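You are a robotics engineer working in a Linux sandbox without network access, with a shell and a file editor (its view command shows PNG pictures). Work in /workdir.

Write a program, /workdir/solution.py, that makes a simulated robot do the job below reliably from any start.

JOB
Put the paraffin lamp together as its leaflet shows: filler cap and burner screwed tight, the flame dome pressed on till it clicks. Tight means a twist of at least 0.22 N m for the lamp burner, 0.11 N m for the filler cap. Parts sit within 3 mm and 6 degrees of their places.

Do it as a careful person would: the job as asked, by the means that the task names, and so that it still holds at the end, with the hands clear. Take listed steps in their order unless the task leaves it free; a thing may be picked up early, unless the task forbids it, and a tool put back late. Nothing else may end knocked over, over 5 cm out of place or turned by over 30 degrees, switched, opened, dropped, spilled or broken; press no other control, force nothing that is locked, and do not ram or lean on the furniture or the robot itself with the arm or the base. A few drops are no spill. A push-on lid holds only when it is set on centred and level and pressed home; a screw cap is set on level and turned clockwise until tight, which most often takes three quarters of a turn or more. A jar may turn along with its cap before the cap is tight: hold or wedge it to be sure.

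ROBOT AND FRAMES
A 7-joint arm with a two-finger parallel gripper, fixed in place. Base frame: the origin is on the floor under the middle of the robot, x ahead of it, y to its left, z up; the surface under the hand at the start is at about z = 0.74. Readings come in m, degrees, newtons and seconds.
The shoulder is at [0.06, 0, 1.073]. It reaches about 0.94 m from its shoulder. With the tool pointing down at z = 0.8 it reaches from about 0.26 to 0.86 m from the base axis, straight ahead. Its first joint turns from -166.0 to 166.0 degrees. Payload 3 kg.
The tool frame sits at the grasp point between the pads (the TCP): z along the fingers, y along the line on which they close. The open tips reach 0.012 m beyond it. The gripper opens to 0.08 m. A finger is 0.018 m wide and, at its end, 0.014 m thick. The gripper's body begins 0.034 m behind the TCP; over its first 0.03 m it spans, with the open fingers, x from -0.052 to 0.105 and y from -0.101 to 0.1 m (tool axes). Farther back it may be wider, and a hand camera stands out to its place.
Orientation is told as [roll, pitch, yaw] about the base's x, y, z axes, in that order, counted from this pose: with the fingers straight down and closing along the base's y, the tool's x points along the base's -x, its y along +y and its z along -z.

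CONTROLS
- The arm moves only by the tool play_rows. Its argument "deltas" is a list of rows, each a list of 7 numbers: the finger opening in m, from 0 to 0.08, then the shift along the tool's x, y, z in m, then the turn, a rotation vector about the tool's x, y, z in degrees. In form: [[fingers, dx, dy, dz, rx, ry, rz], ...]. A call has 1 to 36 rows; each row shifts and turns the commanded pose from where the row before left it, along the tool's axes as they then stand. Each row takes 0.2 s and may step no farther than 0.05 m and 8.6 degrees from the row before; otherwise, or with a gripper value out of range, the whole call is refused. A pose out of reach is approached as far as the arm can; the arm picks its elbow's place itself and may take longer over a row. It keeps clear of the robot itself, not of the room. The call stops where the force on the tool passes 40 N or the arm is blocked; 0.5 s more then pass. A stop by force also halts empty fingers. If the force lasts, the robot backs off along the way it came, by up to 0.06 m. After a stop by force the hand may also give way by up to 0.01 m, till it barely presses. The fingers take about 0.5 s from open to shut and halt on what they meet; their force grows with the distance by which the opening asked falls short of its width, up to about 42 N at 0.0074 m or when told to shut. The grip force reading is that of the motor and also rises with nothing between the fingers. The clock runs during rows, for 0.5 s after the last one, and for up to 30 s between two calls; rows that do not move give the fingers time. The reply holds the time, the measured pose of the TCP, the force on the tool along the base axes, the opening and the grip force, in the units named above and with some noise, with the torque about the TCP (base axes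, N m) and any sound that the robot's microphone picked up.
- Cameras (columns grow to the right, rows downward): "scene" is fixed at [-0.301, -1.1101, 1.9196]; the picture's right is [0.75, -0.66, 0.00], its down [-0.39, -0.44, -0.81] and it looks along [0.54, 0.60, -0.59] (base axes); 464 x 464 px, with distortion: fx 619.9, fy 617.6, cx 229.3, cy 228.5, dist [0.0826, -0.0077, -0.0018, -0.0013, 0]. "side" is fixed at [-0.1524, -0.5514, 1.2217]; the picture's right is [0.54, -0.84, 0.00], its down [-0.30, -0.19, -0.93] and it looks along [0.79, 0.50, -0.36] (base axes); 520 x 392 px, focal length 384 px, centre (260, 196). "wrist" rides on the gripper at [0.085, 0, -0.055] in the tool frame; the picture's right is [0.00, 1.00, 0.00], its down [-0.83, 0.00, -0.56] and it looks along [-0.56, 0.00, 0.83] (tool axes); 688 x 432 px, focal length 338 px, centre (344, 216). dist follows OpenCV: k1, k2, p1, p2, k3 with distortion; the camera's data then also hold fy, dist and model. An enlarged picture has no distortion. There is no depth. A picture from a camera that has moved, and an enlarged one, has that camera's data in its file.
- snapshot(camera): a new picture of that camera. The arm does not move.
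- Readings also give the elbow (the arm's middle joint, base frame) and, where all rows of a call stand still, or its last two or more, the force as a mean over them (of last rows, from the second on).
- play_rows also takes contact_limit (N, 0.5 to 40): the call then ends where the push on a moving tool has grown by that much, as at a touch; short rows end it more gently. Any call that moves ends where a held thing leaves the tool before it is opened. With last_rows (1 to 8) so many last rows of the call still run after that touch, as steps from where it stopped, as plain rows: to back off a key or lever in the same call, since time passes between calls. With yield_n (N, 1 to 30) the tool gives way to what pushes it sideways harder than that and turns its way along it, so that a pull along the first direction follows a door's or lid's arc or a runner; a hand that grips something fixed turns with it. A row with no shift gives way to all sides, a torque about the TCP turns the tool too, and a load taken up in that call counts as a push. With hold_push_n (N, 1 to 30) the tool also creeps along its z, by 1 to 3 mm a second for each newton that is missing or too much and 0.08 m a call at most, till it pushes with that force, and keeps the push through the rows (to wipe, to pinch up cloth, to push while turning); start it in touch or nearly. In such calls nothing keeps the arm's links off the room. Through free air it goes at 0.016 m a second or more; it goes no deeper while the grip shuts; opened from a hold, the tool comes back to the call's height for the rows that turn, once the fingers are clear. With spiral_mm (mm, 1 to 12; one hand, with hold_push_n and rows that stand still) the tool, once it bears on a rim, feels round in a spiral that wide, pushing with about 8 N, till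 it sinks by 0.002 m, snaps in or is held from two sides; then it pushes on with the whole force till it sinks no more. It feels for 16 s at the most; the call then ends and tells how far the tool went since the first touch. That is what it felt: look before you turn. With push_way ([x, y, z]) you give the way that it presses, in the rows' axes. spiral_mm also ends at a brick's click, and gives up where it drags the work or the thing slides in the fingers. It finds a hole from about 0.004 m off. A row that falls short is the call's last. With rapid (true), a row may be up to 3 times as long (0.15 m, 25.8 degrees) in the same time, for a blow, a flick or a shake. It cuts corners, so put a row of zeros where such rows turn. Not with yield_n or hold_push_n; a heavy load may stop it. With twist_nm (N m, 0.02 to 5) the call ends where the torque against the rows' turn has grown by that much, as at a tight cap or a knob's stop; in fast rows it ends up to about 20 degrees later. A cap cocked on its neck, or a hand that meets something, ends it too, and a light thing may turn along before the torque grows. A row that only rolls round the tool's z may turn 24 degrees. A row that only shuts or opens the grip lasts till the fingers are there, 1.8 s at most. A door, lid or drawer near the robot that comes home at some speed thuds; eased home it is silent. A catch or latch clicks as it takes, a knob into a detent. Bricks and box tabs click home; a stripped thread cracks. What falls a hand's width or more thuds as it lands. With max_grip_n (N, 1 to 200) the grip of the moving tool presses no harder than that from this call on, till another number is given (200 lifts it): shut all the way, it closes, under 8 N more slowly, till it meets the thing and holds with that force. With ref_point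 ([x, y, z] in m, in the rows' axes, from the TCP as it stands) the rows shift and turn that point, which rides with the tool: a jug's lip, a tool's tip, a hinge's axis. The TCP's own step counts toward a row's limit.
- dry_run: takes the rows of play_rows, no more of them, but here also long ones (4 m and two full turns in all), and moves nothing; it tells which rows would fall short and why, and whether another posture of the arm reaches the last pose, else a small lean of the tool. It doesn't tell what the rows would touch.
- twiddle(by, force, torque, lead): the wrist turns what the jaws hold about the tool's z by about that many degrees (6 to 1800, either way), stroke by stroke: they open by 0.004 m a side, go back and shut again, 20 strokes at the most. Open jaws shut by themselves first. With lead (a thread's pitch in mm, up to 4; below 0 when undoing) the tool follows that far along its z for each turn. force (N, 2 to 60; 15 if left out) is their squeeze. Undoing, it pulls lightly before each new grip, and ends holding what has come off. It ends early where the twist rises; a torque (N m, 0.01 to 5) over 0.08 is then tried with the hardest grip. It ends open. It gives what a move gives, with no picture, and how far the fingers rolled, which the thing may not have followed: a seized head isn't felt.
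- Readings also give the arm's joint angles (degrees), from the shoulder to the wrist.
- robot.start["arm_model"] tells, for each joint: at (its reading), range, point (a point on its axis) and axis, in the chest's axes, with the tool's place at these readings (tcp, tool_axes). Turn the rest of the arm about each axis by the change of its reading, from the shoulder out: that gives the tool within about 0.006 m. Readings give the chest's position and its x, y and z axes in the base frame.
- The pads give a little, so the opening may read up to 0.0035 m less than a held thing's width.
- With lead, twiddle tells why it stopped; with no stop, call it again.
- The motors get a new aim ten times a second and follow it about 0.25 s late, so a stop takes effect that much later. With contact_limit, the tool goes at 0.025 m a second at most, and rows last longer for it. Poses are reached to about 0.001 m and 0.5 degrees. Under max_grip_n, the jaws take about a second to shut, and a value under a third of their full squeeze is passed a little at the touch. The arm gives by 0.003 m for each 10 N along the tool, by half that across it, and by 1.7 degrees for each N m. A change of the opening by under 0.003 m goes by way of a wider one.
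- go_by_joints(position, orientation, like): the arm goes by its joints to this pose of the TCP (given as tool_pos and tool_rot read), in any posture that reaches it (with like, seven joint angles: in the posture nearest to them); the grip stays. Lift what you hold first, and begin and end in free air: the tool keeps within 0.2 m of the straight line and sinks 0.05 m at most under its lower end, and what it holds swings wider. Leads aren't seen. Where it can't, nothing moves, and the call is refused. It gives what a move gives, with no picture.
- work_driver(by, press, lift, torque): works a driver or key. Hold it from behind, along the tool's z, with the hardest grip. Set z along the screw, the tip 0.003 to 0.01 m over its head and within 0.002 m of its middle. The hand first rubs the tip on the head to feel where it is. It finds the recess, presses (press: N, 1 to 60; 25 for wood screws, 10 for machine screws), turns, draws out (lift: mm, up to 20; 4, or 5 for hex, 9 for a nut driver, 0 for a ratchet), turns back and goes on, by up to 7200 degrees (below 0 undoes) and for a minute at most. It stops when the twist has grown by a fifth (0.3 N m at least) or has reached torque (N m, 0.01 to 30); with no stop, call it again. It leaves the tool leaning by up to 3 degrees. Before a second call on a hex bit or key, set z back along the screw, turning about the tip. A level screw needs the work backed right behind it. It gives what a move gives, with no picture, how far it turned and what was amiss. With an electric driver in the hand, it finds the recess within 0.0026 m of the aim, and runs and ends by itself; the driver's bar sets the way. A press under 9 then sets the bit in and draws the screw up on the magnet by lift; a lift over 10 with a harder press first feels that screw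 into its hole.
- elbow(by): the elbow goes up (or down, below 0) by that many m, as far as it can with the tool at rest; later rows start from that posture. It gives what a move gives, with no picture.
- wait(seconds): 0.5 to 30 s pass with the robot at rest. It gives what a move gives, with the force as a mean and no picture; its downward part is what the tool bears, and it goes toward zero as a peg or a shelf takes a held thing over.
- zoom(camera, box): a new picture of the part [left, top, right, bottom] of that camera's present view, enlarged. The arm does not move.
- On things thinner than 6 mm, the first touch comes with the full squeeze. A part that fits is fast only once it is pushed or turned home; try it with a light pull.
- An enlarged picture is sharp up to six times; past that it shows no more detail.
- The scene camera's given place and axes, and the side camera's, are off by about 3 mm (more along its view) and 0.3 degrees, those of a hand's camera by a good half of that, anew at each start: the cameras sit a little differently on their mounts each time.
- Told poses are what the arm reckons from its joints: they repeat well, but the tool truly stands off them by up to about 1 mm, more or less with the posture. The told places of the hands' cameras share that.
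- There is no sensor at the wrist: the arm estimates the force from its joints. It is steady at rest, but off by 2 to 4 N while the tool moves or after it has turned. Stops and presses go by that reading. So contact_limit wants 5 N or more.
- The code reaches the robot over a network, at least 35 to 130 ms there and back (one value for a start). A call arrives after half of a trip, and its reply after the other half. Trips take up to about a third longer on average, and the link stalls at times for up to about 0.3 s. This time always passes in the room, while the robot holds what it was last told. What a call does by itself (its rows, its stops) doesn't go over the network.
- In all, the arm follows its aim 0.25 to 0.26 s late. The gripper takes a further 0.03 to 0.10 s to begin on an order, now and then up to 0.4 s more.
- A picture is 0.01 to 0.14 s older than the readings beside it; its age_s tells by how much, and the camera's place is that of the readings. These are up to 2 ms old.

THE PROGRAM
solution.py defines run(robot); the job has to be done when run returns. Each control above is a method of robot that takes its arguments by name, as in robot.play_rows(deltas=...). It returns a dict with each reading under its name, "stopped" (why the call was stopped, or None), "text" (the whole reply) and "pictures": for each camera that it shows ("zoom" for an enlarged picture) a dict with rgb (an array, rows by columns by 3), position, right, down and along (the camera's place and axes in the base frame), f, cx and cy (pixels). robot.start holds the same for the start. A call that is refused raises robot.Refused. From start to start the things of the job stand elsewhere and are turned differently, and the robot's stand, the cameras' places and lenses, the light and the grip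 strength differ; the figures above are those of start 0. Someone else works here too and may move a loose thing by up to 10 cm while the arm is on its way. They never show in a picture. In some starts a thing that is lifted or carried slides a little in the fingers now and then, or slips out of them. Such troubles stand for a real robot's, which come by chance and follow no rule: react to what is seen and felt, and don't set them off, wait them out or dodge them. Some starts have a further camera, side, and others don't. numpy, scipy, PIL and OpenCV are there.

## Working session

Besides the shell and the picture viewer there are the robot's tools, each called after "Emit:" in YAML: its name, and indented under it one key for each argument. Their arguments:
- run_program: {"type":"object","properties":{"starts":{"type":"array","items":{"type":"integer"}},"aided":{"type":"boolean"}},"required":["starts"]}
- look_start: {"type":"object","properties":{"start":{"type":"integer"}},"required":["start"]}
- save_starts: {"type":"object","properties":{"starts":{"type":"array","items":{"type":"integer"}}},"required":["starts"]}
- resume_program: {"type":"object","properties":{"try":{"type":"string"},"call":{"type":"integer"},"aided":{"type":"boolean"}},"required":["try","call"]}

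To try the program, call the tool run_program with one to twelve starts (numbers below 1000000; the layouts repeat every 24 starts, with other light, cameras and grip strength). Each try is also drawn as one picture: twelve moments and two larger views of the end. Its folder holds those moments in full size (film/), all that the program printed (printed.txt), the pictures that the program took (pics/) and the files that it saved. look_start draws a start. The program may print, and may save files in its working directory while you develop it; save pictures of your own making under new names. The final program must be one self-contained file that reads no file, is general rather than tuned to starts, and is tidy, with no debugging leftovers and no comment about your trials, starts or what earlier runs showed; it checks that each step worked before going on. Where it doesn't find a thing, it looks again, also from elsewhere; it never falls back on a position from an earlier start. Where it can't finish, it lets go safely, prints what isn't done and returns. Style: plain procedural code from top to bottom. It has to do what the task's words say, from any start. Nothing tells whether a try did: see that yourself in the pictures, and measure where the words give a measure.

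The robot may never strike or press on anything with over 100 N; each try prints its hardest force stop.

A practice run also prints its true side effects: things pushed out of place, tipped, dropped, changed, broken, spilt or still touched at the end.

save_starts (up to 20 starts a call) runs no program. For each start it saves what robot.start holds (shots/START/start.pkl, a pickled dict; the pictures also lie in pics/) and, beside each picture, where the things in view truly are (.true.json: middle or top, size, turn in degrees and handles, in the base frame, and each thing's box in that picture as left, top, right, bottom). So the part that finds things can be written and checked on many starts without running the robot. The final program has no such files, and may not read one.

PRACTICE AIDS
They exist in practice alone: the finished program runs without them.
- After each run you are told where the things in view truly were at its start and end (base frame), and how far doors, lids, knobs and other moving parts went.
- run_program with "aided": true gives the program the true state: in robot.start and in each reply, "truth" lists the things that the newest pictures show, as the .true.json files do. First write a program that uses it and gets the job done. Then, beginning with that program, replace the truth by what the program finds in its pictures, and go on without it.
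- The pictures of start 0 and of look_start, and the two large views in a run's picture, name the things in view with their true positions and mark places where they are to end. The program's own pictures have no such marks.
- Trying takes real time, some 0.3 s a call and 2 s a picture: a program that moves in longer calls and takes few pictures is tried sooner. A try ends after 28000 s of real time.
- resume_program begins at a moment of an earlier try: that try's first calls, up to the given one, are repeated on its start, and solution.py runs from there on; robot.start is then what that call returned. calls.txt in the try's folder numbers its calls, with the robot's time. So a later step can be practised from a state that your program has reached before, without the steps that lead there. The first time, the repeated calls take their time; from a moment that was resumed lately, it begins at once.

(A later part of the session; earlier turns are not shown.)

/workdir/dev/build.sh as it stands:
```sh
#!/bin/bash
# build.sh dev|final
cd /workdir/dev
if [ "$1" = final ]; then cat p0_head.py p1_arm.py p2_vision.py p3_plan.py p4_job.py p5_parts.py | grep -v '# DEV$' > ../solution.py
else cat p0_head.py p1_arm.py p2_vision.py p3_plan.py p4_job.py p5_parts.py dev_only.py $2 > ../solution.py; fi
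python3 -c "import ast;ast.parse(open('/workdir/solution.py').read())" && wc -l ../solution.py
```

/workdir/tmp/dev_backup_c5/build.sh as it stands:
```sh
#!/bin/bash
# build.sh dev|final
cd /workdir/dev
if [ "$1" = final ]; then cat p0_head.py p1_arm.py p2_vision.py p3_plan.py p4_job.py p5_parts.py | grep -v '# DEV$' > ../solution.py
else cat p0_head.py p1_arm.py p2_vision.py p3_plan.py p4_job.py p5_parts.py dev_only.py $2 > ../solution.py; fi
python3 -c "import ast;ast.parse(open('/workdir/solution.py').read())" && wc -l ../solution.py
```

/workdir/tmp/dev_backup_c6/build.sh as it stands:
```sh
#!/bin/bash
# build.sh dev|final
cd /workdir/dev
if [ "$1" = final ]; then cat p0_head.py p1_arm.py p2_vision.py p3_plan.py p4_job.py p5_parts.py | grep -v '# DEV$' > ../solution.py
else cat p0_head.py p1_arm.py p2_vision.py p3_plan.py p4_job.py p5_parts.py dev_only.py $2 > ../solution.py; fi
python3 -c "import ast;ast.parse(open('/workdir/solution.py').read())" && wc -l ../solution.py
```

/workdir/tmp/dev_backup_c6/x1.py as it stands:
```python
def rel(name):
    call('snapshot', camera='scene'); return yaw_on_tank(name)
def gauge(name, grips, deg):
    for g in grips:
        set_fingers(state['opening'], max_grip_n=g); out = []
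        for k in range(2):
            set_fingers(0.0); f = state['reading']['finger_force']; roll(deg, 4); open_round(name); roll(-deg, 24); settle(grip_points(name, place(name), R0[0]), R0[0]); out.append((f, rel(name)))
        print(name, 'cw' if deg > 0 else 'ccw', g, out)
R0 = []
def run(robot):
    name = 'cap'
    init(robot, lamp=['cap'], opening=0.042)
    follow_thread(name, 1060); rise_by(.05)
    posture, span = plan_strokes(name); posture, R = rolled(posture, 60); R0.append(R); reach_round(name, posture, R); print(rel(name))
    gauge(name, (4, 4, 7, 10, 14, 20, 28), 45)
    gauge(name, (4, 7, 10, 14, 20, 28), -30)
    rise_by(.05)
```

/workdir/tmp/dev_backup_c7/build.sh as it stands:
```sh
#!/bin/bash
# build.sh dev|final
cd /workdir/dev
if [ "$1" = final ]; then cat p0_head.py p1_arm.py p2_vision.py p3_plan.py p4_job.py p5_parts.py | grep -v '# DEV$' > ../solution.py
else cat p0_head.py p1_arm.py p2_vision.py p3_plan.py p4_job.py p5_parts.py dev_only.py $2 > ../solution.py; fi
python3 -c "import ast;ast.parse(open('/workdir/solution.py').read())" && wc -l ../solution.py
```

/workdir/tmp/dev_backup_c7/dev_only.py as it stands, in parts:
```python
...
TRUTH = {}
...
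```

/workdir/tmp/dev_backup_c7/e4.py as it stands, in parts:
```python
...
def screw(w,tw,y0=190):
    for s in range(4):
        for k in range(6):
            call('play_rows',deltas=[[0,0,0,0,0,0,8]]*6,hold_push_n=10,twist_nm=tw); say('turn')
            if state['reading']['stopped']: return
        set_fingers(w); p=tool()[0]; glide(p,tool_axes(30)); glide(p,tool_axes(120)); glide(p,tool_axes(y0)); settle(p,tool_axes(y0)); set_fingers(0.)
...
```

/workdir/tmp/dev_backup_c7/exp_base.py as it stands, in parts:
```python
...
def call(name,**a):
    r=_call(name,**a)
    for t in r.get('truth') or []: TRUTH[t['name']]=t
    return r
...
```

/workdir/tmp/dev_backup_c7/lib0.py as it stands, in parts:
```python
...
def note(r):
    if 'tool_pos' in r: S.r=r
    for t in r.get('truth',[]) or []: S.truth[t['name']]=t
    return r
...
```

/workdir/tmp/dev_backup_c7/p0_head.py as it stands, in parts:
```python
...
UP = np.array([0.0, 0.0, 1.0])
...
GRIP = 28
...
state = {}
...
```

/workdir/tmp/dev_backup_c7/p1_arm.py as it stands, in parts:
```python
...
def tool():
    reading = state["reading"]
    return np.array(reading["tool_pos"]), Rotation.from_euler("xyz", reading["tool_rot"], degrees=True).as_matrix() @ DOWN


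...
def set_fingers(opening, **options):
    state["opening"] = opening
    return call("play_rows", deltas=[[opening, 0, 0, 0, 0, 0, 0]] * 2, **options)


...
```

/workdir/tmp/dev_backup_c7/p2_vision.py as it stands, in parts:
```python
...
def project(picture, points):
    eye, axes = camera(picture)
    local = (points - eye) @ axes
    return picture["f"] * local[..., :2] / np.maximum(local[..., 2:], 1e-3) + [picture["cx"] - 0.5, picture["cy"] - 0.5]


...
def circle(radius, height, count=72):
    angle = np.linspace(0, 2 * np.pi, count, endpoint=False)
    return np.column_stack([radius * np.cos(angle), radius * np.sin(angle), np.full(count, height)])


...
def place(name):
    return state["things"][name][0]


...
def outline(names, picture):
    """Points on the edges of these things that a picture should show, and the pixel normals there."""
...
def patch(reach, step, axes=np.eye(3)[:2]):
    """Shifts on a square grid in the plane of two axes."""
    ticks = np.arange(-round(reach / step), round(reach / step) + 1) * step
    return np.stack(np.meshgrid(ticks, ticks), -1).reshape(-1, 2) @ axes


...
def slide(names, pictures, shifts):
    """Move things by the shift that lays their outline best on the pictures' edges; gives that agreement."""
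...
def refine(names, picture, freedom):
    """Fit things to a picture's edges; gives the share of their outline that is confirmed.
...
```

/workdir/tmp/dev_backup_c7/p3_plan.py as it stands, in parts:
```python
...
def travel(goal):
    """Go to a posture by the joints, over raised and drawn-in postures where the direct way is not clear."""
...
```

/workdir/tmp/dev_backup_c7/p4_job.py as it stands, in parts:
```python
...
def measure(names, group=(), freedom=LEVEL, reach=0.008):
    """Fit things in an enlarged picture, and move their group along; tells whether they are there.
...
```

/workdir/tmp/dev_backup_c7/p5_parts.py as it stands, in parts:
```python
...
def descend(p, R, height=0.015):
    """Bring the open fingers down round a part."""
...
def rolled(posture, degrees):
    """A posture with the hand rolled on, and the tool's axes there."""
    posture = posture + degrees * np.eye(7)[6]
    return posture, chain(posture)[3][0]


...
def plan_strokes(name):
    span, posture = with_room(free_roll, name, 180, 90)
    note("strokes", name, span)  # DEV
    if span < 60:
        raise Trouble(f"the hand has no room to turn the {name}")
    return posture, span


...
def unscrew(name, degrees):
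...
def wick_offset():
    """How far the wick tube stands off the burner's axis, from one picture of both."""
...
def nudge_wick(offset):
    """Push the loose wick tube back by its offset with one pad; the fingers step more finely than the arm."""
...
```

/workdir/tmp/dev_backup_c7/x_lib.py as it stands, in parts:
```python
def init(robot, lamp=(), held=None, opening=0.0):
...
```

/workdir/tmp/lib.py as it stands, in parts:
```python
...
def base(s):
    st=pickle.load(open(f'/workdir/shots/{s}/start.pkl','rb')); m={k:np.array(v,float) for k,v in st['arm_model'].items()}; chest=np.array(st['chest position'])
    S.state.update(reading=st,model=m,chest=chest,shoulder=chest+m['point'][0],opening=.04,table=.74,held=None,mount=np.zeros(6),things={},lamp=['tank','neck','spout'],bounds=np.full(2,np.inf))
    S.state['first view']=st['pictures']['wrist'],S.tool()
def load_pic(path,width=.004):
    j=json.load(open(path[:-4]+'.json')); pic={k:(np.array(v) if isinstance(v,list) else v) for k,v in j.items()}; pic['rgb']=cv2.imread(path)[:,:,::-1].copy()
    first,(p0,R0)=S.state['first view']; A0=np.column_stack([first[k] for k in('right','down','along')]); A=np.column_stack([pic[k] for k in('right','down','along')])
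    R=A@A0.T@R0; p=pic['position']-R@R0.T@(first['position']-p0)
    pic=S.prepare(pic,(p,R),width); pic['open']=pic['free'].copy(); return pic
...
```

```bash
cd /workdir; dev/build.sh dev; cat > tmp/t_16.py <<'E'
from lib import *
base(4)
S.note=lambda *a,**k:None
ids=[277,358,428,499,565,644,712,779,852,931,993,1151,1223,1298]
ims=[]
c=np.array([.665,.006])
for i in ids:
    pic=load_pic('/workdir/runs/058_start16/pics/%03d_zoom.png'%i,.068)
    S.state['things']={'burner':(np.r_[c,.811],np.eye(3))}
    S.slide(['burner'],[pic],S.patch(.012,.0005)); c=S.place('burner')[:2]
    S.state['things']['wick']=(np.r_[c,.7703],np.eye(3))
    for n in ('burner','wick'): S.slide([n],[pic],S.patch(.003,.00025))
    sh=[S.refine([n],pic,S.LEVEL) for n in ('burner','wick')]
    o=(S.place('wick')-S.place('burner'))*[1,1,0]*1000
    R=pic['hand'][1]
    print(i,c*1000,o[:2],'%.2f'%np.linalg.norm(o),'tool',(o@R)[:2],np.array(sh),'yaw %.0f'%np.degrees(np.arctan2(-R[0,1],R[1,1])))
    im=pic['rgb'][:,:,::-1].copy()
    for u in S.project(pic,S.outline(['burner','wick'],pic)[0]): cv2.circle(im,(int(u[0]*8),int(u[1]*8)),6,(255,0,255),-1,cv2.LINE_AA,3)
    ims.append(im)
cv2.imwrite('o.png',np.vstack([np.hstack(ims[:2]),np.hstack(ims[-2:])]))
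E
cd tmp; python3 t_16.py
```

```text
1632 ../solution.py
277 [664.5   7. ] [1.11 0.9 ] 1.43 tool [ 0.46 -1.35] [0.45 0.6 ] yaw 148
358 [664.5   7.5] [ 1.15 -0.38] 1.21 tool [ 1.17 -0.3 ] [0.43 0.56] yaw 147
428 [665.    7.5] [1.   1.19] 1.55 tool [ 0.2  -1.54] [0.46 0.58] yaw 147
499 [665.    7.5] [ 0.71 -0.21] 0.74 tool [ 0.71 -0.2 ] [0.44 0.59] yaw 147
565 [665.5   8. ] [1.33 0.73] 1.52 tool [ 0.73 -1.33] [0.43 0.6 ] yaw 147
644 [665.5   8. ] [ 0.88 -0.22] 0.90 tool [ 0.86 -0.29] [0.43 0.52] yaw 148
712 [665.5   8.5] [ 0.62 -0.26] 0.67 tool [ 0.66 -0.12] [0.45 0.58] yaw 147
779 [666.    8.5] [1.29 0.84] 1.54 tool [ 0.63 -1.4 ] [0.44 0.59] yaw 147
852 [666.5   8. ] [ 0.92 -0.14] 0.93 tool [ 0.85 -0.38] [0.43 0.57] yaw 147
931 [667.5   8. ] [ 0.99 -0.17] 1.01 tool [ 0.93 -0.39] [0.44 0.56] yaw 147
993 [667.5   8.5] [1.62 1.21] 2.02 tool [ 0.72 -1.89] [0.43 0.56] yaw 148
1151 [659.   12.5] [0.69 0.01] 0.69 tool [ 0.58 -0.38] [0.45 0.57] yaw 148
1223 [657.5  12.5] [1.58 1.28] 2.03 tool [ 0.67 -1.92] [0.44 0.56] yaw 148
1298 [657.  13.] [0.82 0.48] 0.95 tool [ 0.44 -0.84] [0.45 0.62] yaw 148
```

View /workdir/tmp/o.png

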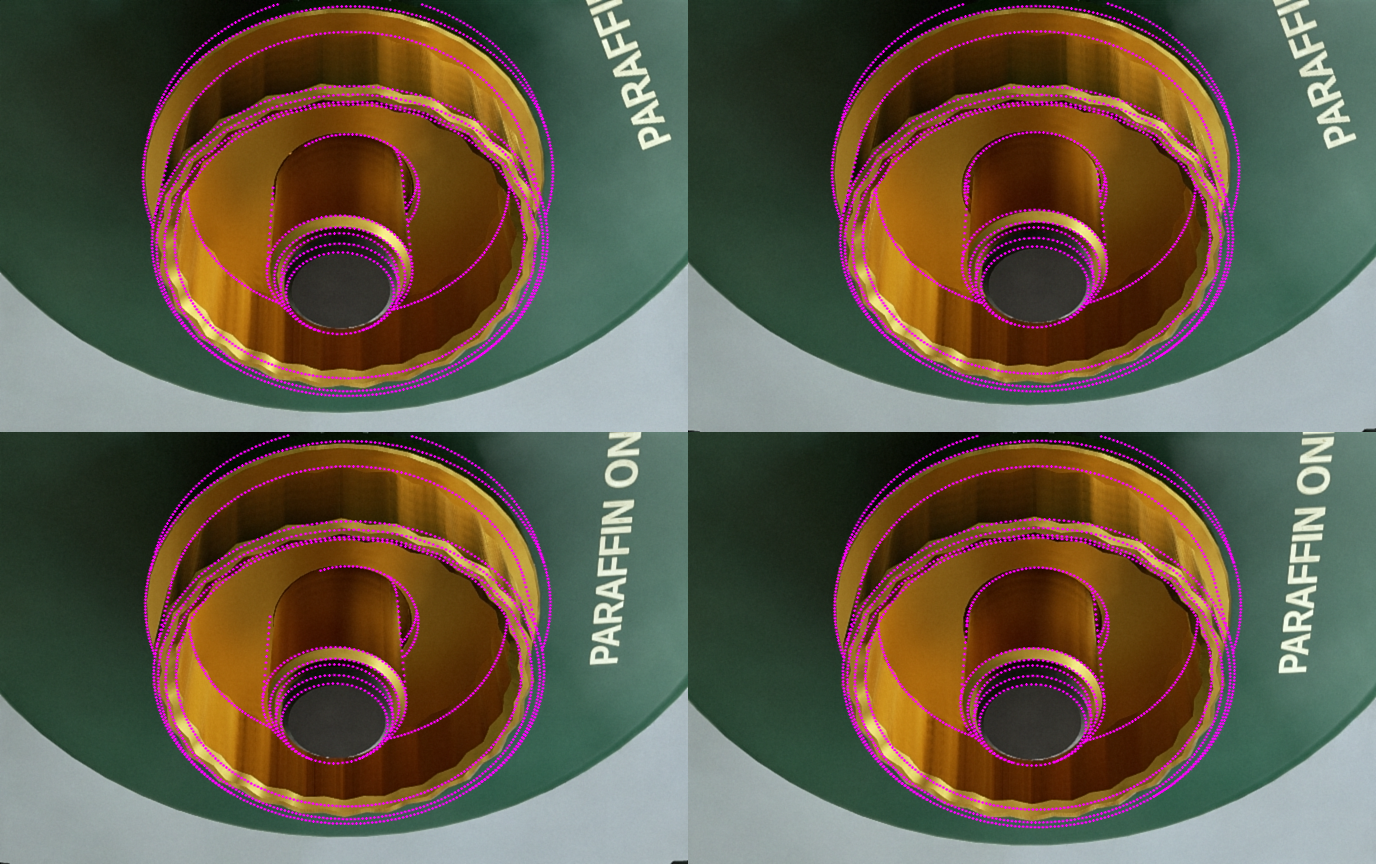

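```bash
cd /workdir; cat > dev/x.py <<'E'
_with_retries = with_retries
def centre_wick(within):
    for _ in range(5):
        offset = wick_offset()
        T = TRUTH
        note('true', (np.array(T['wick tube']['centre']) - T['lamp burner']['centre']) * 1000, T['lamp tank']['yaw'], T['wick tube']['yaw'])
        if np.linalg.norm(offset) < within:
            break
        unscrew("burner", 100)
        wick_offset()
        nudge_wick(offset)
        travel(plan_strokes("burner")[0]); wick_offset()
        screw("burner")
    pickle.dump({k: v for k, v in state.items() if k != 'robot'}, open('end.pkl', 'wb'))
    raise KeyError
def run(robot, _run=run):
    try: _run(robot)
    except KeyError: pass
E
dev/build.sh dev x.py; cat dev/x_state.py dev/x_lib.py | head -30
```

```text
1650 ../solution.py
THINGS={'leaflet':(np.array([0.766, -0.344, 0.74]),np.array([[0.34202, 0.939693, 0.0], [-0.939693, 0.34202, 0.0], [0.0, 0.0, 1.0]])),'holder':(np.array([0.442, -0.192, 0.74]),np.array([[-0.104528, 0.994522, 0.0], [-0.994522, -0.104528, 0.0], [0.0, 0.0, 1.0]])),'tank':(np.array([0.572991, -0.000951, 0.738332]),np.array([[1.0, 0.0, 0.0], [0.0, 1.0, 0.0], [0.0, 0.0, 1.0]])),'neck':(np.array([0.572991, -0.000951, 0.738332]),np.array([[1.0, 0.0, 0.0], [0.0, 1.0, 0.0], [0.0, 0.0, 1.0]])),'spout':(np.array([0.627456, -0.008605, 0.738332]),np.array([[1.0, 0.0, 0.0], [0.0, 1.0, 0.0], [0.0, 0.0, 1.0]])),'shade':(np.array([0.573961, -0.001418, 0.827332]),np.array([[1.0, 0.0, 0.0], [0.0, 1.0, 0.0], [0.0, 0.0, 1.0]])),'ring':(np.array([0.573452, -0.001609, 0.825332]),np.array([[1.0, 0.0, 0.0], [0.0, 1.0, 0.0], [0.0, 0.0, 1.0]])),'burner':(np.array([0.573107, -0.001315, 0.809332]),np.array([[1.0, 0.0, 0.0], [0.0, 1.0, 0.0], [0.0, 0.0, 1.0]])),'dome':(np.array([0.573018, -0.001489, 0.825832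]),np.array([[1.0, 0.0, 0.0], [0.0, 1.0, 0.0], [0.0, 0.0, 1.0]])),'wick':(np.array([0.573019, -0.001426, 0.768632]),np.array([[1.0, 0.0, 0.0], [0.0, 1.0, 0.0], [0.0, 0.0, 1.0]])),'cap':(np.array([0.627575, -0.009273, 0.806032]),np.array([[1.0, 0.0, 0.0], [0.0, 1.0, 0.0], [0.0, 0.0, 1.0]])),'chimney':(np.array([0.573252, -0.001727, 0.825332]),np.array([[1.0, 0.0, 0.0], [0.0, 1.0, 0.0], [0.0, 0.0, 1.0]]))}
MOUNT=np.array([0.0019028275305817256, -0.0005125175346134042, -0.0001972109293157102, 2.372416994449655e-05, 1.840100355376449e-05, 0.0010149741611904745])
GRIP0=(np.array([-0.07162293353810656, -5.62285355088125e-05, 0.0402542630452522]),np.array([[-0.4650203753946917, -4.121015661629411e-06, 0.8852999776633894], [0.001934977498687404, 0.9999976066688193, 0.0010210380565061667], [-0.8852978630550623, 0.002187839036695359, -0.4650192544728554]]))

def init(robot, lamp=(), held=None, opening=0.0):
    start = robot.start
    model = {key: np.array(value, float) for key, value in start["arm_model"].items()}
    chest = np.array(start["chest position"])
    state.update(robot=robot, reading=start, model=model, chest=chest, shoulder=chest + model["point"][0], opening=opening,
                 table=THINGS['neck'][0][2], mount=MOUNT, things=dict(THINGS), lamp=["tank", "neck", "spout", *lamp], held=held, sounds="", grip=GRIP0,
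                 seen=[], bounds=np.full(2, np.inf), calibrated=True, aside=[], lost=None, dropped=set(), width=start["width"], first_fit=None)
    state["first view"] = call('snapshot',camera='wrist')["pictures"]["wrist"], tool()
    state["seen"] = [place(name)[:2] for name in state["things"]] + [np.array([.5,.3])]; state["bounds"] = np.max(state["seen"], axis=0) + 0.16
def show(tag=''):
    r = state['reading']; print(tag, r['clock'], np.round(np.array(r['tool_pos']) * 1000, 1), r['width'], r['finger_force'], r['force'], r['wrist_torque'], r.get('heard') or '', r['stopped'] or '')
```

Emit:
run_program:
  starts: [16]
  aided: true

```text
start 16: the program ran to its end; ended at 492 s after 283 calls; force stops 0; side effects: none; picture: runs/059_start16/film.png
truly, at the start (base frame, m): lamp tank middle [0.665, 0.006, 0.78], turned -5.0 degrees; wick tube middle [0.713, -0.449, 0.78], turned 151.0 degrees; shade ring middle [0.491, -0.087, 0.746], turned 172.0 degrees; lamp chimney middle [0.685, 0.257, 0.807], turned -28.0 degrees; lamp shade middle [0.49, 0.274, 0.782], turned -36.0 degrees; filler cap middle [0.607, -0.141, 0.749], turned -87.0 degrees; lamp burner middle [0.531, -0.372, 0.799], turned -124.0 degrees; flame dome middle [0.823, 0.034, 0.757], turned 178.0 degrees; wooden wick holder middle [0.553, -0.339, 0.768], turned -124.0 degrees
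truly, at the end (base frame, m): lamp tank middle [0.665, 0.007, 0.78], turned -6.0 degrees; wick tube middle [0.666, 0.007, 0.809], turned -171.0 degrees; shade ring middle [0.491, -0.087, 0.746], turned 172.0 degrees; lamp chimney middle [0.685, 0.257, 0.807], turned -28.0 degrees; lamp shade middle [0.49, 0.274, 0.782], turned -36.0 degrees; filler cap middle [0.72, 0.001, 0.816], turned -59.0 degrees; lamp burner middle [0.665, 0.007, 0.826], turned -101.0 degrees; flame dome middle [0.823, 0.034, 0.757], turned 178.0 degrees; wooden wick holder middle [0.553, -0.339, 0.768], turned -124.0 degrees
cap: the cap is not where it was seen
```

```bash
cd /workdir; cut -c1-170 runs/059_start16/log.txt | grep -v -E "travel|found|prism" | tail -75
```

```text
38 t69 cal [0.21 0.186 0.27 0.122 0.095 0.108 0.175 0.155] [3.5 0.1 -3.6] [0.128 -0.056 0.13] -1.06
40 t74 pick cap (1.24 1.35)
46 t82 measure (cap) 0.00888 0 [2.4 -2.4 0] err[ 28.4 -46.9] fit01
46 t82 TROUBLE the cap is not where it was seen
68 t130 pick cap (-inf 0.6 0.65 0.16 -inf -inf 0.73)
75 t147 measure (cap) 0.569 0.848 [0.7 1.7 0] err[0.7 2.2] fit02
81 t154 lower [0.184 -0.52 0.041] (0.4 -1.2 0.6)
86 t160 grip cap 0.0262 25.3
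87 t160 inhand cap 0.906 1 [0.459 0.424 -1.1] [0.506 0.055 -0.133] fit03
95 t169 inhand cap 0.899 1 [-0.031 -0.321 -0.843] [-0.012 0.001 0.003] fit04
96 t169 measure (spout) 0.58 0.878 [0 1.9 0]  fit05
102 t176 lower [-0.092 0.222 0.283] (-0.5 1.3 -1.1)
102 t176 set cap [-0.074 0.163 0.284] err[0.1 1.8]
105 t179 measure (cap) 0.589 0.827 [0.494 0.451 0] err[0.7 2.1] fit06
105 t179 placed cap [0.494 0.451 0] (305 -5)
106 t181 strokes cap 240
109 t186 measure (cap) 0.574 0.766 [-0.248 -0.502 0] err[0.5 1.6] fit07
115 t193 lower [0.745 -0.371 0.862] (-0.2 -0.7 1.6)
120 t205 twiddle 240 [-0.755 0.229 0.195] (-2.1 -6.8 0.5) 2 None
126 t221 twiddle 480 [-1.6 0.7 -0.2] (-3 -6.4 1.6) 2 None
132 t236 twiddle 720 [-0.455 0.029 0.262] (-4.2 -6.9 0.2) 2 None
138 t252 twiddle 960 [-1.6 1.4 0.1] (-1.8 -5.5 2) 2 None
144 t274 twiddle 1.07e+03 [-0.755 -0.271 -0.938] (-0.2 -0.8 0.5) 3 the twist at the wrist rose to the torque asked for
152 t284 firm (0.02 0.06 0.07) (-0.7 -2.3 2.7) 25.2 None
156 t289 measure (cap) 0.419 0.714 [-0.209 0.379 0] err[0.2 1.9] fit08
156 t289 yaw cap (307 -5)
157 t290 pick wick (1.24 1.34)
162 t298 measure (wick) 0.697 0.675 [0.73 -0.794 0] err[0.7 1.2] fit09
168 t306 lower [-0.03 -0.506 -0.959] (1.9 1.7 0.1)
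173 t311 grip wick 0.0184 25.1
174 t311 inhand wick 0.666 1 [0.198 0.019 0.319] [-0.192 -0.549 -0.048] fit10
181 t321 inhand wick 0.64 1 [0.287 0.093 -0.247] [0.626 0.106 0.168] fit11
182 t321 measure (neck) 0.522 0.58 [0.899 -0.462 0] err[-0.   1.8] fit12
188 t331 lower [-0.855 -0.638 1.07] (0.4 -0.8 0.1)
193 t337 lower [0.845 0.262 0.37] (1.1 1.2 2.9)
193 t337 set wick [1.1 -0.018 0.37] err[0.4 1. ]
196 t340 measure (wick) 0.617 0.73 [1.7 0.8 0] err[0.7 1.6] fit13
196 t340 placed wick [1.7 0.8 0] (195 -5)
198 t343 pick burner (1.48)
205 t353 measure (burner) 0.605 0.652 [-0.056 0.016 0] err[0.9 1. ] fit14
208 t358 lower [-0.044 -0.216 -0.638] (0.2 -1.7 -0.3)
213 t363 grip burner 0.053 25.1
214 t363 inhand burner 0.772 1 [-0.151 -0.584 -0.828] [0.295 -0.17 -0] fit15
221 t370 inhand burner 0.829 1 [0.835 0.017 -0.32] [-0.096 0.092 -0] fit16
222 t370 measure (neck wick) 0.709 0.789 [-0.092 -0.517 0] err[-0.1  1.3] fit17
228 t378 lower [-0.313 0.464 -0.109] (-1.2 1.2 -2.1)
233 t384 lower [0.187 -0.736 -0.309] (-0.8 -1.8 1)
233 t384 set burner [0.277 -0.596 -0.309] err[0.1 0.6]
236 t387 measure (burner) 0.557 0.625 [-0.119 0.096 0] err[-0.3  1.4] fit18
236 t387 placed burner [-0.119 0.096 0] (281 -5)
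237 t389 strokes burner 240
239 t392 measure (burner) 0.647 0.698 [0.739 0.391 0] err[0.5 1.8] fit19
245 t398 lower [0.02 0.244 0.162] (-1.5 0.6 -0.7)
246 t408 twiddle 240 [-2.6 0.6 0.1] (-4.1 -4.7 1.8) 2 None
252 t423 twiddle 480 [-2.5 0.5 0.1] (-4.4 -5.6 0.4) 2 None
258 t439 twiddle 720 [-2.4 0.6 0.3] (-3.7 -4.6 0.4) 2 None
264 t454 twiddle 960 [-2.2 0 0.4] (-4.1 -7.4 0.1) 2 None
270 t477 twiddle 1.1e+03 [-1.8 -0.7 0.3] (-2.3 -0.1 0) 3 the twist at the wrist rose to the torque asked for
278 t487 firm (0.18 -0.14 0.26) (-2.3 -4.4 4.7) 22.3 None
282 t491 measure (burner) 0.553 0.597 [-0.888 0.038 0] err[0.6 0.8] fit20
282 t491 yaw burner (265 -6)
283 t491 offset [0.176 0.378 -0] [0.593 0.793] fit21
283 t491 true [1 0 -17] -6 -171
```

```bash
cd /workdir; cat > tmp/t_16.py <<'E'
from lib import *
base(4)
S.state['mount']=np.r_[.0035,.0001,-.0036,np.radians([.128,-.056,.13])]; TB=.74-.00106
S.note=lambda *a,**k:None
ids=sorted(int(os.path.basename(f).split('_')[0]) for f in glob.glob('/workdir/runs/058_start16/pics/*_zoom.png'))
ids=[i for i in ids if 228<=i<=1298]
off=[277,358,428,499,565,644,712,779,852,931,993,1151,1223,1298]
c=np.array([.665,.006]); w=c
for i in ids:
    pic=load_pic('/workdir/runs/058_start16/pics/%03d_zoom.png'%i,.068 )
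    p,R=pic['hand']; h=(p[2]-TB)*1000
    S.state['things']={'burner':(np.r_[c,TB+.071],np.eye(3))}
    yaw=np.degrees(np.arctan2(-R[0,1],R[1,1]))
    if i in off or i+1 in off or pic['f']<900:
        S.slide(['burner'],[pic],S.patch(.012,.0005)); c=S.place('burner')[:2]
    S.state['things']['wick']=(np.r_[c,TB+.0303],np.eye(3))
    if h<100: pic=load_pic('/workdir/runs/058_start16/pics/%03d_zoom.png'%i,.034 )
    for n in ('burner','wick'): S.slide([n],[pic],S.patch(.003,.00025))
    sh=[S.refine([n],pic,S.LEVEL) for n in ('burner','wick')]
    o=(S.place('wick')-S.place('burner'))*[1,1,0]*1000
    print('**' if i in off else '  ',i,'h%.0f f%.0f'%(h,pic['f']),'b',S.place('burner')[:2]*1000,'w',S.place('wick')[:2]*1000,'o',o[:2],'%.2f'%np.linalg.norm(o),np.array(sh),'yaw %.0f'%yaw)
E
cd tmp; python3 t_16.py | head -75
```

```text
   228 h158 f900 b [663.06   9.32] w [665.53   8.57] o [ 2.47 -0.75] 2.58 [0.46 0.74] yaw 130
   231 h148 f710 b [662.17   6.83] w [665.66   8.72] o [3.49 1.89] 3.97 [0.41 0.71] yaw -176
   276 h153 f858 b [665.15   8.06] w [665.25   8.69] o [0.11 0.63] 0.64 [0.63 0.77] yaw 148
** 277 h152 f1013 b [665.04   8.04] w [665.18   8.7 ] o [0.14 0.66] 0.67 [0.61 0.81] yaw 148
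   281 h148 f749 b [665.05   8.09] w [665.2    8.81] o [0.15 0.72] 0.74 [0.6  0.74] yaw 84
   299 h148 f744 b [665.43   8.21] w [665.59   8.67] o [0.16 0.46] 0.49 [0.6  0.72] yaw 170
   310 h115 f588 b [665.4    7.77] w [665.62   8.5 ] o [0.22 0.73] 0.76 [0.49 0.59] yaw 170
   313 h115 f586 b [665.49   7.89] w [665.64   8.45] o [0.15 0.55] 0.57 [0.49 0.58] yaw 170
   316 h115 f586 b [665.49   7.88] w [665.64   8.44] o [0.15 0.56] 0.58 [0.48 0.58] yaw 170
   319 h115 f586 b [665.48   7.89] w [665.64   8.46] o [0.16 0.57] 0.59 [0.49 0.6 ] yaw 170
   322 h115 f586 b [665.48   7.87] w [665.6    8.18] o [0.11 0.3 ] 0.32 [0.48 0.58] yaw 170
   325 h115 f585 b [665.36   7.97] w [665.57   8.15] o [0.21 0.18] 0.28 [0.47 0.6 ] yaw 170
   329 h115 f586 b [665.49   7.9 ] w [665.38   7.04] o [-0.11 -0.86] 0.87 [0.48 0.6 ] yaw 170
   333 h148 f740 b [665.36   8.24] w [665.42   7.21] o [ 0.07 -1.03] 1.03 [0.56 0.73] yaw -177
   357 h152 f857 b [665.43   8.07] w [665.23   7.33] o [-0.19 -0.74] 0.77 [0.63 0.74] yaw 147
** 358 h152 f1006 b [665.39   8.02] w [665.12   7.36] o [-0.26 -0.66] 0.71 [0.65 0.8 ] yaw 147
   361 h148 f752 b [665.23   8.02] w [665.07   7.49] o [-0.16 -0.53] 0.56 [0.64 0.72] yaw 83
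   382 h148 f744 b [665.63   8.23] w [665.35   7.31] o [-0.28 -0.92] 0.96 [0.6  0.72] yaw 170
   394 h115 f585 b [665.79   7.97] w [665.59   7.15] o [-0.21 -0.83] 0.85 [0.51 0.59] yaw 170
   397 h115 f586 b [665.82   7.98] w [665.61   7.2 ] o [-0.2  -0.77] 0.80 [0.5  0.59] yaw 170
   400 h115 f585 b [665.82   7.99] w [665.62   7.21] o [-0.2  -0.78] 0.80 [0.5 0.6] yaw 170
   403 h115 f585 b [665.82   7.95] w [665.97   8.78] o [0.15 0.83] 0.84 [0.5  0.61] yaw 170
   407 h148 f744 b [665.8    7.97] w [665.88   8.74] o [0.09 0.77] 0.78 [0.58 0.74] yaw -177
   427 h152 f853 b [665.73   8.06] w [665.84   9.02] o [0.11 0.97] 0.97 [0.66 0.76] yaw 147
** 428 h152 f1006 b [665.74   8.2 ] w [665.95   9.04] o [0.21 0.84] 0.86 [0.65 0.81] yaw 147
   431 h148 f748 b [665.47   8.14] w [665.66   9.09] o [0.19 0.95] 0.97 [0.57 0.73] yaw 84
   448 h148 f754 b [665.99   7.98] w [666.09   8.86] o [0.1  0.88] 0.88 [0.64 0.72] yaw 164
   458 h116 f595 b [665.9    7.97] w [666.16   8.76] o [0.26 0.78] 0.83 [0.53 0.57] yaw 164
   461 h116 f596 b [665.9    7.95] w [666.17   8.75] o [0.26 0.81] 0.85 [0.53 0.56] yaw 164
   464 h116 f595 b [665.9    8.02] w [666.15   8.84] o [0.25 0.82] 0.86 [0.52 0.55] yaw 164
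   467 h116 f595 b [665.89   8.02] w [666.02   8.36] o [0.13 0.34] 0.37 [0.54 0.6 ] yaw 164
   470 h116 f595 b [665.79   8.12] w [666.02   8.27] o [0.23 0.15] 0.27 [0.48 0.57] yaw 164
   473 h116 f594 b [665.83   8.17] w [665.86   7.51] o [ 0.02 -0.66] 0.66 [0.51 0.57] yaw 164
   478 h148 f744 b [665.9    8.23] w [665.8    7.49] o [-0.1  -0.73] 0.74 [0.58 0.77] yaw -176
   498 h152 f857 b [665.87   8.21] w [665.69   7.7 ] o [-0.18 -0.51] 0.54 [0.65 0.75] yaw 147
** 499 h152 f1006 b [665.96   8.05] w [665.75   7.66] o [-0.21 -0.39] 0.44 [0.7  0.82] yaw 147
   502 h148 f749 b [665.57   8.56] w [665.46   8.12] o [-0.11 -0.44] 0.45 [0.59 0.72] yaw 83
   517 h148 f764 b [666.59   7.9 ] w [666.37   7.28] o [-0.21 -0.62] 0.65 [0.6  0.71] yaw 162
   522 h116 f600 b [666.53   7.76] w [666.4    7.31] o [-0.13 -0.45] 0.47 [0.51 0.59] yaw 162
   525 h116 f600 b [666.64   7.87] w [666.5    7.38] o [-0.14 -0.48] 0.50 [0.51 0.57] yaw 162
   529 h116 f600 b [666.55   7.87] w [666.39   7.39] o [-0.16 -0.48] 0.50 [0.51 0.58] yaw 162
   532 h116 f600 b [666.64   7.87] w [666.5    7.39] o [-0.14 -0.48] 0.50 [0.52 0.59] yaw 162
   535 h116 f600 b [666.64   7.88] w [666.51   7.42] o [-0.13 -0.46] 0.47 [0.51 0.56] yaw 162
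   538 h116 f600 b [666.55   7.87] w [666.69   8.36] o [0.13 0.5 ] 0.51 [0.52 0.56] yaw 162
   542 h148 f747 b [666.77   8.17] w [666.95   8.52] o [0.18 0.35] 0.40 [0.63 0.73] yaw -176
   564 h152 f857 b [666.62   8.45] w [666.68   9.03] o [0.07 0.58] 0.58 [0.69 0.75] yaw 147
** 565 h152 f1010 b [666.5    8.52] w [666.69   9.  ] o [0.19 0.48] 0.52 [0.69 0.82] yaw 147
   568 h148 f749 b [666.45   8.6 ] w [666.54   9.22] o [0.09 0.62] 0.63 [0.64 0.73] yaw 83
   589 h149 f784 b [666.7    8.44] w [666.73   9.02] o [0.03 0.58] 0.58 [0.63 0.77] yaw 156
   600 h115 f610 b [666.51   8.67] w [666.69   8.95] o [0.18 0.28] 0.33 [0.49 0.59] yaw 156
   603 h115 f613 b [667.    8.4] w [667.28   8.86] o [0.28 0.46] 0.54 [0.55 0.61] yaw 156
   606 h115 f613 b [667.03   8.4 ] w [667.29   8.85] o [0.26 0.45] 0.52 [0.57 0.59] yaw 156
   609 h115 f613 b [667.04   8.41] w [667.29   8.86] o [0.26 0.45] 0.52 [0.56 0.58] yaw 156
   612 h115 f613 b [667.03   8.41] w [667.29   8.87] o [0.26 0.46] 0.53 [0.55 0.59] yaw 156
   615 h115 f613 b [667.03   8.41] w [667.11   8.44] o [0.07 0.03] 0.08 [0.57 0.57] yaw 156
   618 h115 f610 b [667.01   8.44] w [666.7    7.62] o [-0.31 -0.82] 0.88 [0.56 0.58] yaw 156
   622 h148 f744 b [666.81   8.74] w [666.39   7.76] o [-0.42 -0.98] 1.06 [0.56 0.74] yaw -177
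** 644 h151 f851 b [666.26   9.03] w [665.87   8.21] o [-0.39 -0.81] 0.90 [0.64 0.74] yaw 148
   670 h148 f752 b [665.93   8.82] w [665.48   8.22] o [-0.45 -0.6 ] 0.75 [0.67 0.72] yaw 83
   689 h148 f744 b [666.62   9.27] w [666.25   8.29] o [-0.37 -0.97] 1.04 [0.55 0.75] yaw -177
   711 h152 f853 b [666.21   9.63] w [665.75   8.9 ] o [-0.45 -0.73] 0.86 [0.62 0.76] yaw 147
** 712 h152 f1006 b [666.37   9.55] w [665.87   8.84] o [-0.51 -0.72] 0.88 [0.66 0.82] yaw 147
   715 h148 f748 b [666.05   9.21] w [665.68   8.68] o [-0.37 -0.53] 0.65 [0.66 0.73] yaw 83
   733 h148 f793 b [667.    9.4] w [666.47   8.66] o [-0.53 -0.74] 0.91 [0.62 0.75] yaw 153
   745 h115 f623 b [666.9    9.21] w [666.48   8.49] o [-0.41 -0.73] 0.84 [0.53 0.6 ] yaw 153
   748 h115 f623 b [666.86   9.39] w [666.53   8.49] o [-0.33 -0.89] 0.95 [0.51 0.58] yaw 153
   751 h115 f623 b [666.89   9.22] w [666.6    8.64] o [-0.28 -0.58] 0.65 [0.52 0.57] yaw 153
   754 h115 f623 b [666.89   9.19] w [667.31  10.13] o [0.42 0.95] 1.04 [0.52 0.59] yaw 153
   758 h148 f740 b [667.04   9.51] w [667.41  10.31] o [0.37 0.81] 0.89 [0.6  0.72] yaw -176
   778 h152 f857 b [666.96   9.23] w [667.33  10.  ] o [0.37 0.76] 0.85 [0.59 0.74] yaw 147
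** 779 h152 f1006 b [667.17   9.03] w [667.49   9.9 ] o [0.32 0.87] 0.93 [0.68 0.81] yaw 147
   783 h148 f747 b [666.74   9.11] w [667.16   9.87] o [0.42 0.75] 0.86 [0.62 0.73] yaw 84
   802 h148 f764 b [667.62   8.88] w [667.98   9.59] o [0.36 0.71] 0.80 [0.68 0.73] yaw 161
   813 h116 f603 b [667.75   8.86] w [668.16   9.63] o [0.41 0.76] 0.86 [0.53 0.6 ] yaw 161
   816 h116 f603 b [667.46   8.78] w [667.74   9.58] o [0.28 0.81] 0.85 [0.51 0.6 ] yaw 161Exception ignored on flushing sys.stdout:
BrokenPipeError: [Errno 32] Broken pipe
```

```bash
cd /workdir
for f in runs/0[3-5]*/log.txt; do grep -E " (nudge|offset) " $f | awk -v f=$f 'BEGIN{printf "%s: ", substr(f,6,13)} $3=="nudge"{printf "%s/%s ", $4, $5} $3=="offset"{gsub(/[\[\]]/,""); printf "|%.2f| ", sqrt($4*$4+$5*$5)} END{print ""}'; done | grep '|' | cut -c1-330
```

```text
031_start1/lo: |0.56| 23.6/0.561 22.5/-1.04 |0.85| 24.1/0.854 22.4/1.01 20.4/0.917 18.5/0.0596 |0.04| 
031_start2/lo: |0.52| 24/0.523 22.9/0.391 22.1/-0.0517 |0.06| 
031_start3/lo: |0.27| 
037_start10/l: |0.10| 
037_start11/l: |0.41| 
037_start7/lo: |0.29| 
037_start8/lo: |0.23| 
037_start9/lo: |0.39| 
039_start0/lo: |0.19| 
039_start10/l: |0.56| 28.9/0.559 27.8/0.784 26.2/0.776 24.7/-0.0903 |0.40| 
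039_start4/lo: |0.50| 28.7/0.497 27.7/0.534 26.6/0.519 25.6/0.234 25.1/0.303 24.5/-0.236 |0.26| 
039_start5/lo: |0.58| 28.6/0.58 27.5/0.562 26.3/0.51 25.3/0.157 25/0.103 |0.29| 
039_start6/lo: |0.55| 29.8/0.547 28.7/0.612 27.5/0.604 26.3/0.599 25.1/0.47 24.1/-0.608 |0.73| 29.7/0.731 28.2/0.69 26.8/0.69 25.4/0.371 24.7/-0.252 |0.29| 
039_start9/lo: |0.62| 28.1/0.623 26.9/0.548 25.8/0.195 25.4/0.215 24.9/-0.0678 |0.41| 
051_start107/: |0.66| 30.2/0.659 28.9/0.531 27.9/0.483 26.9/0.494 25.9/0.494 24.9/0.511 23.9/0.487 22.9/0.508 21.9/0.0887 |0.26| 
051_start223/: |0.24| 
051_start26/l: |0.43| 
051_start34/l: |0.44| 
051_start368/: |0.60| 28/0.596 26.8/0.869 25/0.145 |0.14| 
051_start80/l: |0.42| 
053_start24/l: |0.19| 
053_start26/l: |0.45| 
054_start29/l: |0.69| 29.1/0.692 27.7/0.695 26.4/0.674 25/0.695 23.6/0.197 23.2/-0.308 |0.21| 
055_start53/l: |0.88| 28.7/0.877 27/0.848 25.3/0.845 23.6/-0.25 |0.31| 
056_start53/l: |0.18| 
059_start16/l: |0.42| 
```

```bash
cd /workdir; cat dev/mkstate.py; cat dev/x1.py; tail -3 runs/059_start16/calls.txt
```

```text
import pickle,numpy as np,sys
p,w,things,mount,tag,names,grip,T=pickle.load(open(f'/workdir/runs/{sys.argv[1]}.pkl','rb'))
s='THINGS={'+','.join('%r:(np.array(%r),np.array(%r))'%(k,v[0].round(6).tolist(),v[1].round(6).tolist()) for k,v in things.items())+'}\n'
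grip=grip or (np.zeros(3),np.eye(3))
s+='MOUNT=np.array(%r)\nGRIP0=(np.array(%r),np.array(%r))\n'%(mount.tolist(),grip[0].tolist(),grip[1].tolist())
open('/workdir/dev/x_state.py','w').write(s)
def run(robot):
    init(robot, list(STEPS), None, 0.066)
    state["sounds"] = "snappop"
    for name in steps_from("dome"):
        print(name, with_retries(name), state["sounds"])
    withdraw()
281 491.0 s play_rows
282 491.1 s zoom
283 491.7 s zoom
```

```bash
cd /workdir; ls runs/059_start16/*.pkl | tail -3; python3 dev/mkstate.py 059_start16/fit21; cat > dev/x1.py <<'E'
def run(robot):
    init(robot, ['cap', 'wick', 'burner'], None, 0.068)
    unscrew('burner', 100)
    posture, span = plan_strokes("burner")
    posture, R = rolled(posture, 20)
    travel(posture)
    set_fingers(0.034)
    wick_offset()
    centre = place('burner') * [1, 1, 0] + place('wick') * UP
    y = R[:, 1]
    def pos():
        measure(['wick'], reach=0.002)
        return (place('wick') - centre) @ R * 1000
    for mode in ('fast', 'rows', 'soft', 'fast', 'rows', 'soft'):
        way = y * np.sign((place('wick') - centre) @ y)
        descend(centre - 0.002 * way + 0.086 * UP, R, 0.004)
        o = pos()
        print(mode, 'tool', ((tool()[0] - centre) @ R * 1000).round(2), 'wick', o.round(2))
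        opening = 2 * ((place("wick") - tool()[0]) @ way + 0.0105)
        call('play_rows', deltas=[[0.034] + [0] * 6], max_grip_n=2 if mode == 'soft' else GRIP)
        for k in range(14):
            opening -= 0.0005
            if mode == 'rows':
                set_fingers(opening + 0.0032)
            r = set_fingers(opening)
            w, f = r['width'], r['finger_force']
            w2 = call('wait', seconds=0.5)['width']
            shut = pos()
            set_fingers(0.034)
            o = pos()
            print('  ask %.2f got %.2f %.2f f %.1f shut %.2f open %.2f x %.2f' % (opening * 1000, w * 1000, w2 * 1000, f, shut[1], o[1], o[0]))
            if (place('wick') - centre) @ way < -0.0006:
                break
E
cat dev/x_state.py dev/x_lib.py dev/x1.py > dev/x.py; dev/build.sh dev x.py
```

```text
runs/059_start16/fit19.pkl
runs/059_start16/fit20.pkl
runs/059_start16/fit21.pkl
1680 ../solution.py
```

Emit:
resume_program:
  try: "059_start16"
  call: 283

```text
start 16: the program ran to its end; ended at 861 s after 418 calls; force stops 0; side effects: none; picture: runs/060_start16/film.png
truly, at the start (base frame, m): lamp tank middle [0.665, 0.006, 0.78], turned -5.0 degrees; wick tube middle [0.713, -0.449, 0.78], turned 151.0 degrees; shade ring middle [0.491, -0.087, 0.746], turned 172.0 degrees; lamp chimney middle [0.685, 0.257, 0.807], turned -28.0 degrees; lamp shade middle [0.49, 0.274, 0.782], turned -36.0 degrees; filler cap middle [0.607, -0.141, 0.749], turned -87.0 degrees; lamp burner middle [0.531, -0.372, 0.799], turned -124.0 degrees; flame dome middle [0.823, 0.034, 0.757], turned 178.0 degrees; wooden wick holder middle [0.553, -0.339, 0.768], turned -124.0 degrees
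truly, at the end (base frame, m): lamp tank middle [0.666, 0.006, 0.78], turned -6.0 degrees; wick tube middle [0.666, 0.007, 0.809], turned -169.0 degrees; shade ring middle [0.491, -0.087, 0.746], turned 172.0 degrees; lamp chimney middle [0.685, 0.257, 0.807], turned -28.0 degrees; lamp shade middle [0.49, 0.274, 0.782], turned -36.0 degrees; filler cap middle [0.72, 0.001, 0.816], turned -59.0 degrees; lamp burner middle [0.666, 0.006, 0.827], turned -19.0 degrees; flame dome middle [0.823, 0.034, 0.757], turned 178.0 degrees; wooden wick holder middle [0.553, -0.339, 0.768], turned -124.0 degrees
got 21.10 23.10 f 0.1 shut -0.29 open -0.28 x -0.43
  ask 22.27 got 22.10 22.10 f 0.0 shut -0.28 open -0.27 x -0.43
  ask 21.77 got 21.80 21.80 f 0.1 shut -0.27 open -0.31 x -0.44
  ask 21.27 got 22.10 22.10 f 0.0 shut -0.29 open -0.28 x -0.43
  ask 20.77 got 21.10 21.10 f 0.0 shut -0.27 open -0.29 x -0.43
  ask 20.27 got 21.10 21.10 f 0.0 shut -0.28 open -0.30 x -0.43
  ask 19.77 got 19.70 19.70 f 0.1 shut 0.69 open 0.69 x -0.40
fast tool [ -0.    -1.92 -85.76] wick [-0.37  0.76  0.  ]
  ask 25.86 got 25.50 25.50 f 0.1 shut 0.74 open 0.79 x -0.42
  ask 25.36 got 25.50 25.50 f 0.1 shut 0.81 open 0.80 x -0.40
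  ask 24.86 got 24.50 24.50 f 0.2 shut -0.05 open -0.12 x -0.42
  ask 24.36 got 24.80 24.80 f 0.1 shut -0.02 open -0.10 x -0.30
  ask 23.86 got 23.80 23.80 f 0.1 shut -0.10 open -0.10 x -0.41
  ask 23.36 got 23.80 23.80 f 0.1 shut -0.10 open -0.14 x -0.42
  ask 22.86 got 22.80 22.80 f 0.1 shut -0.81 open -0.76 x -0.41
rows tool [ -0.16   2.41 -86.46] wick [-0.03 -0.86 -0.  ]
  ask 27.05 got 26.90 26.90 f 0.1 shut -0.82 open -0.90 x -0.06
  ask 26.55 got 26.90 26.90 f 0.2 shut -0.83 open -0.91 x -0.06
  ask 26.05 got 25.80 25.80 f 0.0 shut -0.90 open -0.83 x -0.04
  ask 25.55 got 25.80 25.80 f 0.0 shut -0.82 open -0.91 x -0.05
  ask 25.05 got 24.80 24.80 f 0.0 shut -0.88 open -0.86 x -0.06
  ask 24.55 got 24.80 24.80 f 0.1 shut -0.81 open -0.84 x -0.06
  ask 24.05 got 23.80 23.80 f 0.1 shut -0.34 open -0.34 x -0.07
  ask 23.55 got 23.80 23.80 f 0.0 shut -0.27 open -0.30 x -0.04
  ask 23.05 got 22.80 22.80 f 0.1 shut 0.21 open 0.27 x -0.06
  ask 22.55 got 22.80 22.80 f 0.2 shut 0.28 open 0.27 x -0.08
  ask 22.05 got 21.80 21.80 f 0.0 shut 0.60 open 0.58 x -0.07
  ask 21.55 got 21.80 21.80 f 0.1 shut 0.54 open 0.58 x -0.05
  ask 21.05 got 20.70 20.70 f 0.1 shut 1.10 open 1.10 x -0.06
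soft tool [ -0.4   -2.53 -86.66] wick [0.03 0.99 0.  ]
  ask 27.53 got 26.90 26.90 f 0.0 shut 1.19 open 1.14 x -0.30
  ask 27.03 got 27.50 27.50 f 0.1 shut 1.22 open 1.15 x -0.42
  ask 26.53 got 24.80 26.90 f 0.1 shut 0.06 open 0.17 x -0.37
  ask 26.03 got 25.80 25.80 f 0.1 shut 0.08 open 0.10 x -0.42
  ask 25.53 got 25.80 25.80 f 0.1 shut -0.07 open -0.08 x -0.40
  ask 25.03 got 24.50 24.50 f 0.0 shut 0.00 open -0.06 x -0.39
  ask 24.53 got 25.20 25.20 f 0.0 shut 0.00 open 0.01 x -0.37
  ask 24.03 got 24.10 24.10 f 0.1 shut -0.05 open -0.00 x -0.26
  ask 23.53 got 24.10 24.10 f 0.0 shut -0.06 open -0.07 x -0.39
  ask 23.03 got 22.40 22.40 f 0.0 shut -0.78 open -0.72 x -0.36
```

```bash
cd /workdir; head -42 runs/060_start16/printed.txt
```

```text
fast tool [ 1.000e-02  2.260e+00 -8.586e+01] wick [-0.32 -0.46 -0.  ]
  ask 25.94 got 25.50 25.50 f 0.0 shut -0.46 open -0.45 x -0.32
  ask 25.44 got 25.50 25.50 f 0.0 shut -0.45 open -0.45 x -0.31
  ask 24.94 got 24.50 24.50 f 0.0 shut -0.45 open -0.45 x -0.32
  ask 24.44 got 24.80 24.80 f 0.0 shut -0.46 open -0.46 x -0.33
  ask 23.94 got 23.80 23.80 f 0.1 shut -0.42 open -0.45 x -0.32
  ask 23.44 got 23.80 23.80 f 0.1 shut -0.44 open -0.45 x -0.30
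  ask 22.94 got 22.80 22.80 f 0.1 shut -0.02 open -0.05 x -0.31
  ask 22.44 got 22.40 22.40 f 0.1 shut 0.04 open 0.01 x -0.32
  ask 21.94 got 22.40 22.40 f 0.1 shut 0.13 open 0.11 x -0.31
  ask 21.44 got 21.10 21.10 f 0.1 shut 0.97 open 0.93 x -0.33
rows tool [-3.000e-02 -2.010e+00 -8.616e+01] wick [-0.15  1.15  0.  ]
  ask 26.83 got 27.20 27.20 f 0.0 shut 1.14 open 1.14 x -0.36
  ask 26.33 got 26.20 26.20 f 0.0 shut 1.08 open 1.08 x -0.37
  ask 25.83 got 26.20 26.20 f 0.1 shut 1.10 open 1.09 x -0.36
  ask 25.33 got 25.20 25.20 f 0.1 shut 0.46 open 0.46 x -0.37
  ask 24.83 got 25.20 25.20 f 0.0 shut 0.48 open 0.48 x -0.37
  ask 24.33 got 24.10 24.10 f 0.0 shut -0.02 open -0.03 x -0.36
  ask 23.83 got 24.10 24.10 f 0.2 shut -0.00 open -0.03 x -0.36
  ask 23.33 got 23.10 23.10 f 0.0 shut -0.52 open -0.50 x -0.36
  ask 22.83 got 23.10 23.10 f 0.0 shut -0.50 open -0.50 x -0.38
  ask 22.33 got 22.40 22.40 f 0.1 shut -0.69 open -0.67 x -0.32
soft tool [  0.18   1.79 -86.06] wick [-0.21 -0.85 -0.  ]
  ask 25.77 got 25.50 25.50 f 0.1 shut -0.86 open -0.87 x -0.43
  ask 25.27 got 24.50 24.50 f 0.0 shut -0.89 open -0.88 x -0.44
  ask 24.77 got 25.20 25.20 f 0.1 shut -0.88 open -0.88 x -0.43
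  ask 24.27 got 24.10 24.10 f 0.1 shut -0.89 open -0.88 x -0.43
  ask 23.77 got 24.10 24.10 f 0.1 shut -0.87 open -0.87 x -0.43
  ask 23.27 got 21.40 22.40 f 0.0 shut -0.41 open -0.42 x -0.42
  ask 22.77 got 21.10 23.10 f 0.1 shut -0.29 open -0.28 x -0.43
  ask 22.27 got 22.10 22.10 f 0.0 shut -0.28 open -0.27 x -0.43
  ask 21.77 got 21.80 21.80 f 0.1 shut -0.27 open -0.31 x -0.44
  ask 21.27 got 22.10 22.10 f 0.0 shut -0.29 open -0.28 x -0.43
  ask 20.77 got 21.10 21.10 f 0.0 shut -0.27 open -0.29 x -0.43
  ask 20.27 got 21.10 21.10 f 0.0 shut -0.28 open -0.30 x -0.43
  ask 19.77 got 19.70 19.70 f 0.1 shut 0.69 open 0.69 x -0.40
fast tool [ -0.    -1.92 -85.76] wick [-0.37  0.76  0.  ]
  ask 25.86 got 25.50 25.50 f 0.1 shut 0.74 open 0.79 x -0.42
  ask 25.36 got 25.50 25.50 f 0.1 shut 0.81 open 0.80 x -0.40
  ask 24.86 got 24.50 24.50 f 0.2 shut -0.05 open -0.12 x -0.42
  ask 24.36 got 24.80 24.80 f 0.1 shut -0.02 open -0.10 x -0.30
  ask 23.86 got 23.80 23.80 f 0.1 shut -0.10 open -0.10 x -0.41
```

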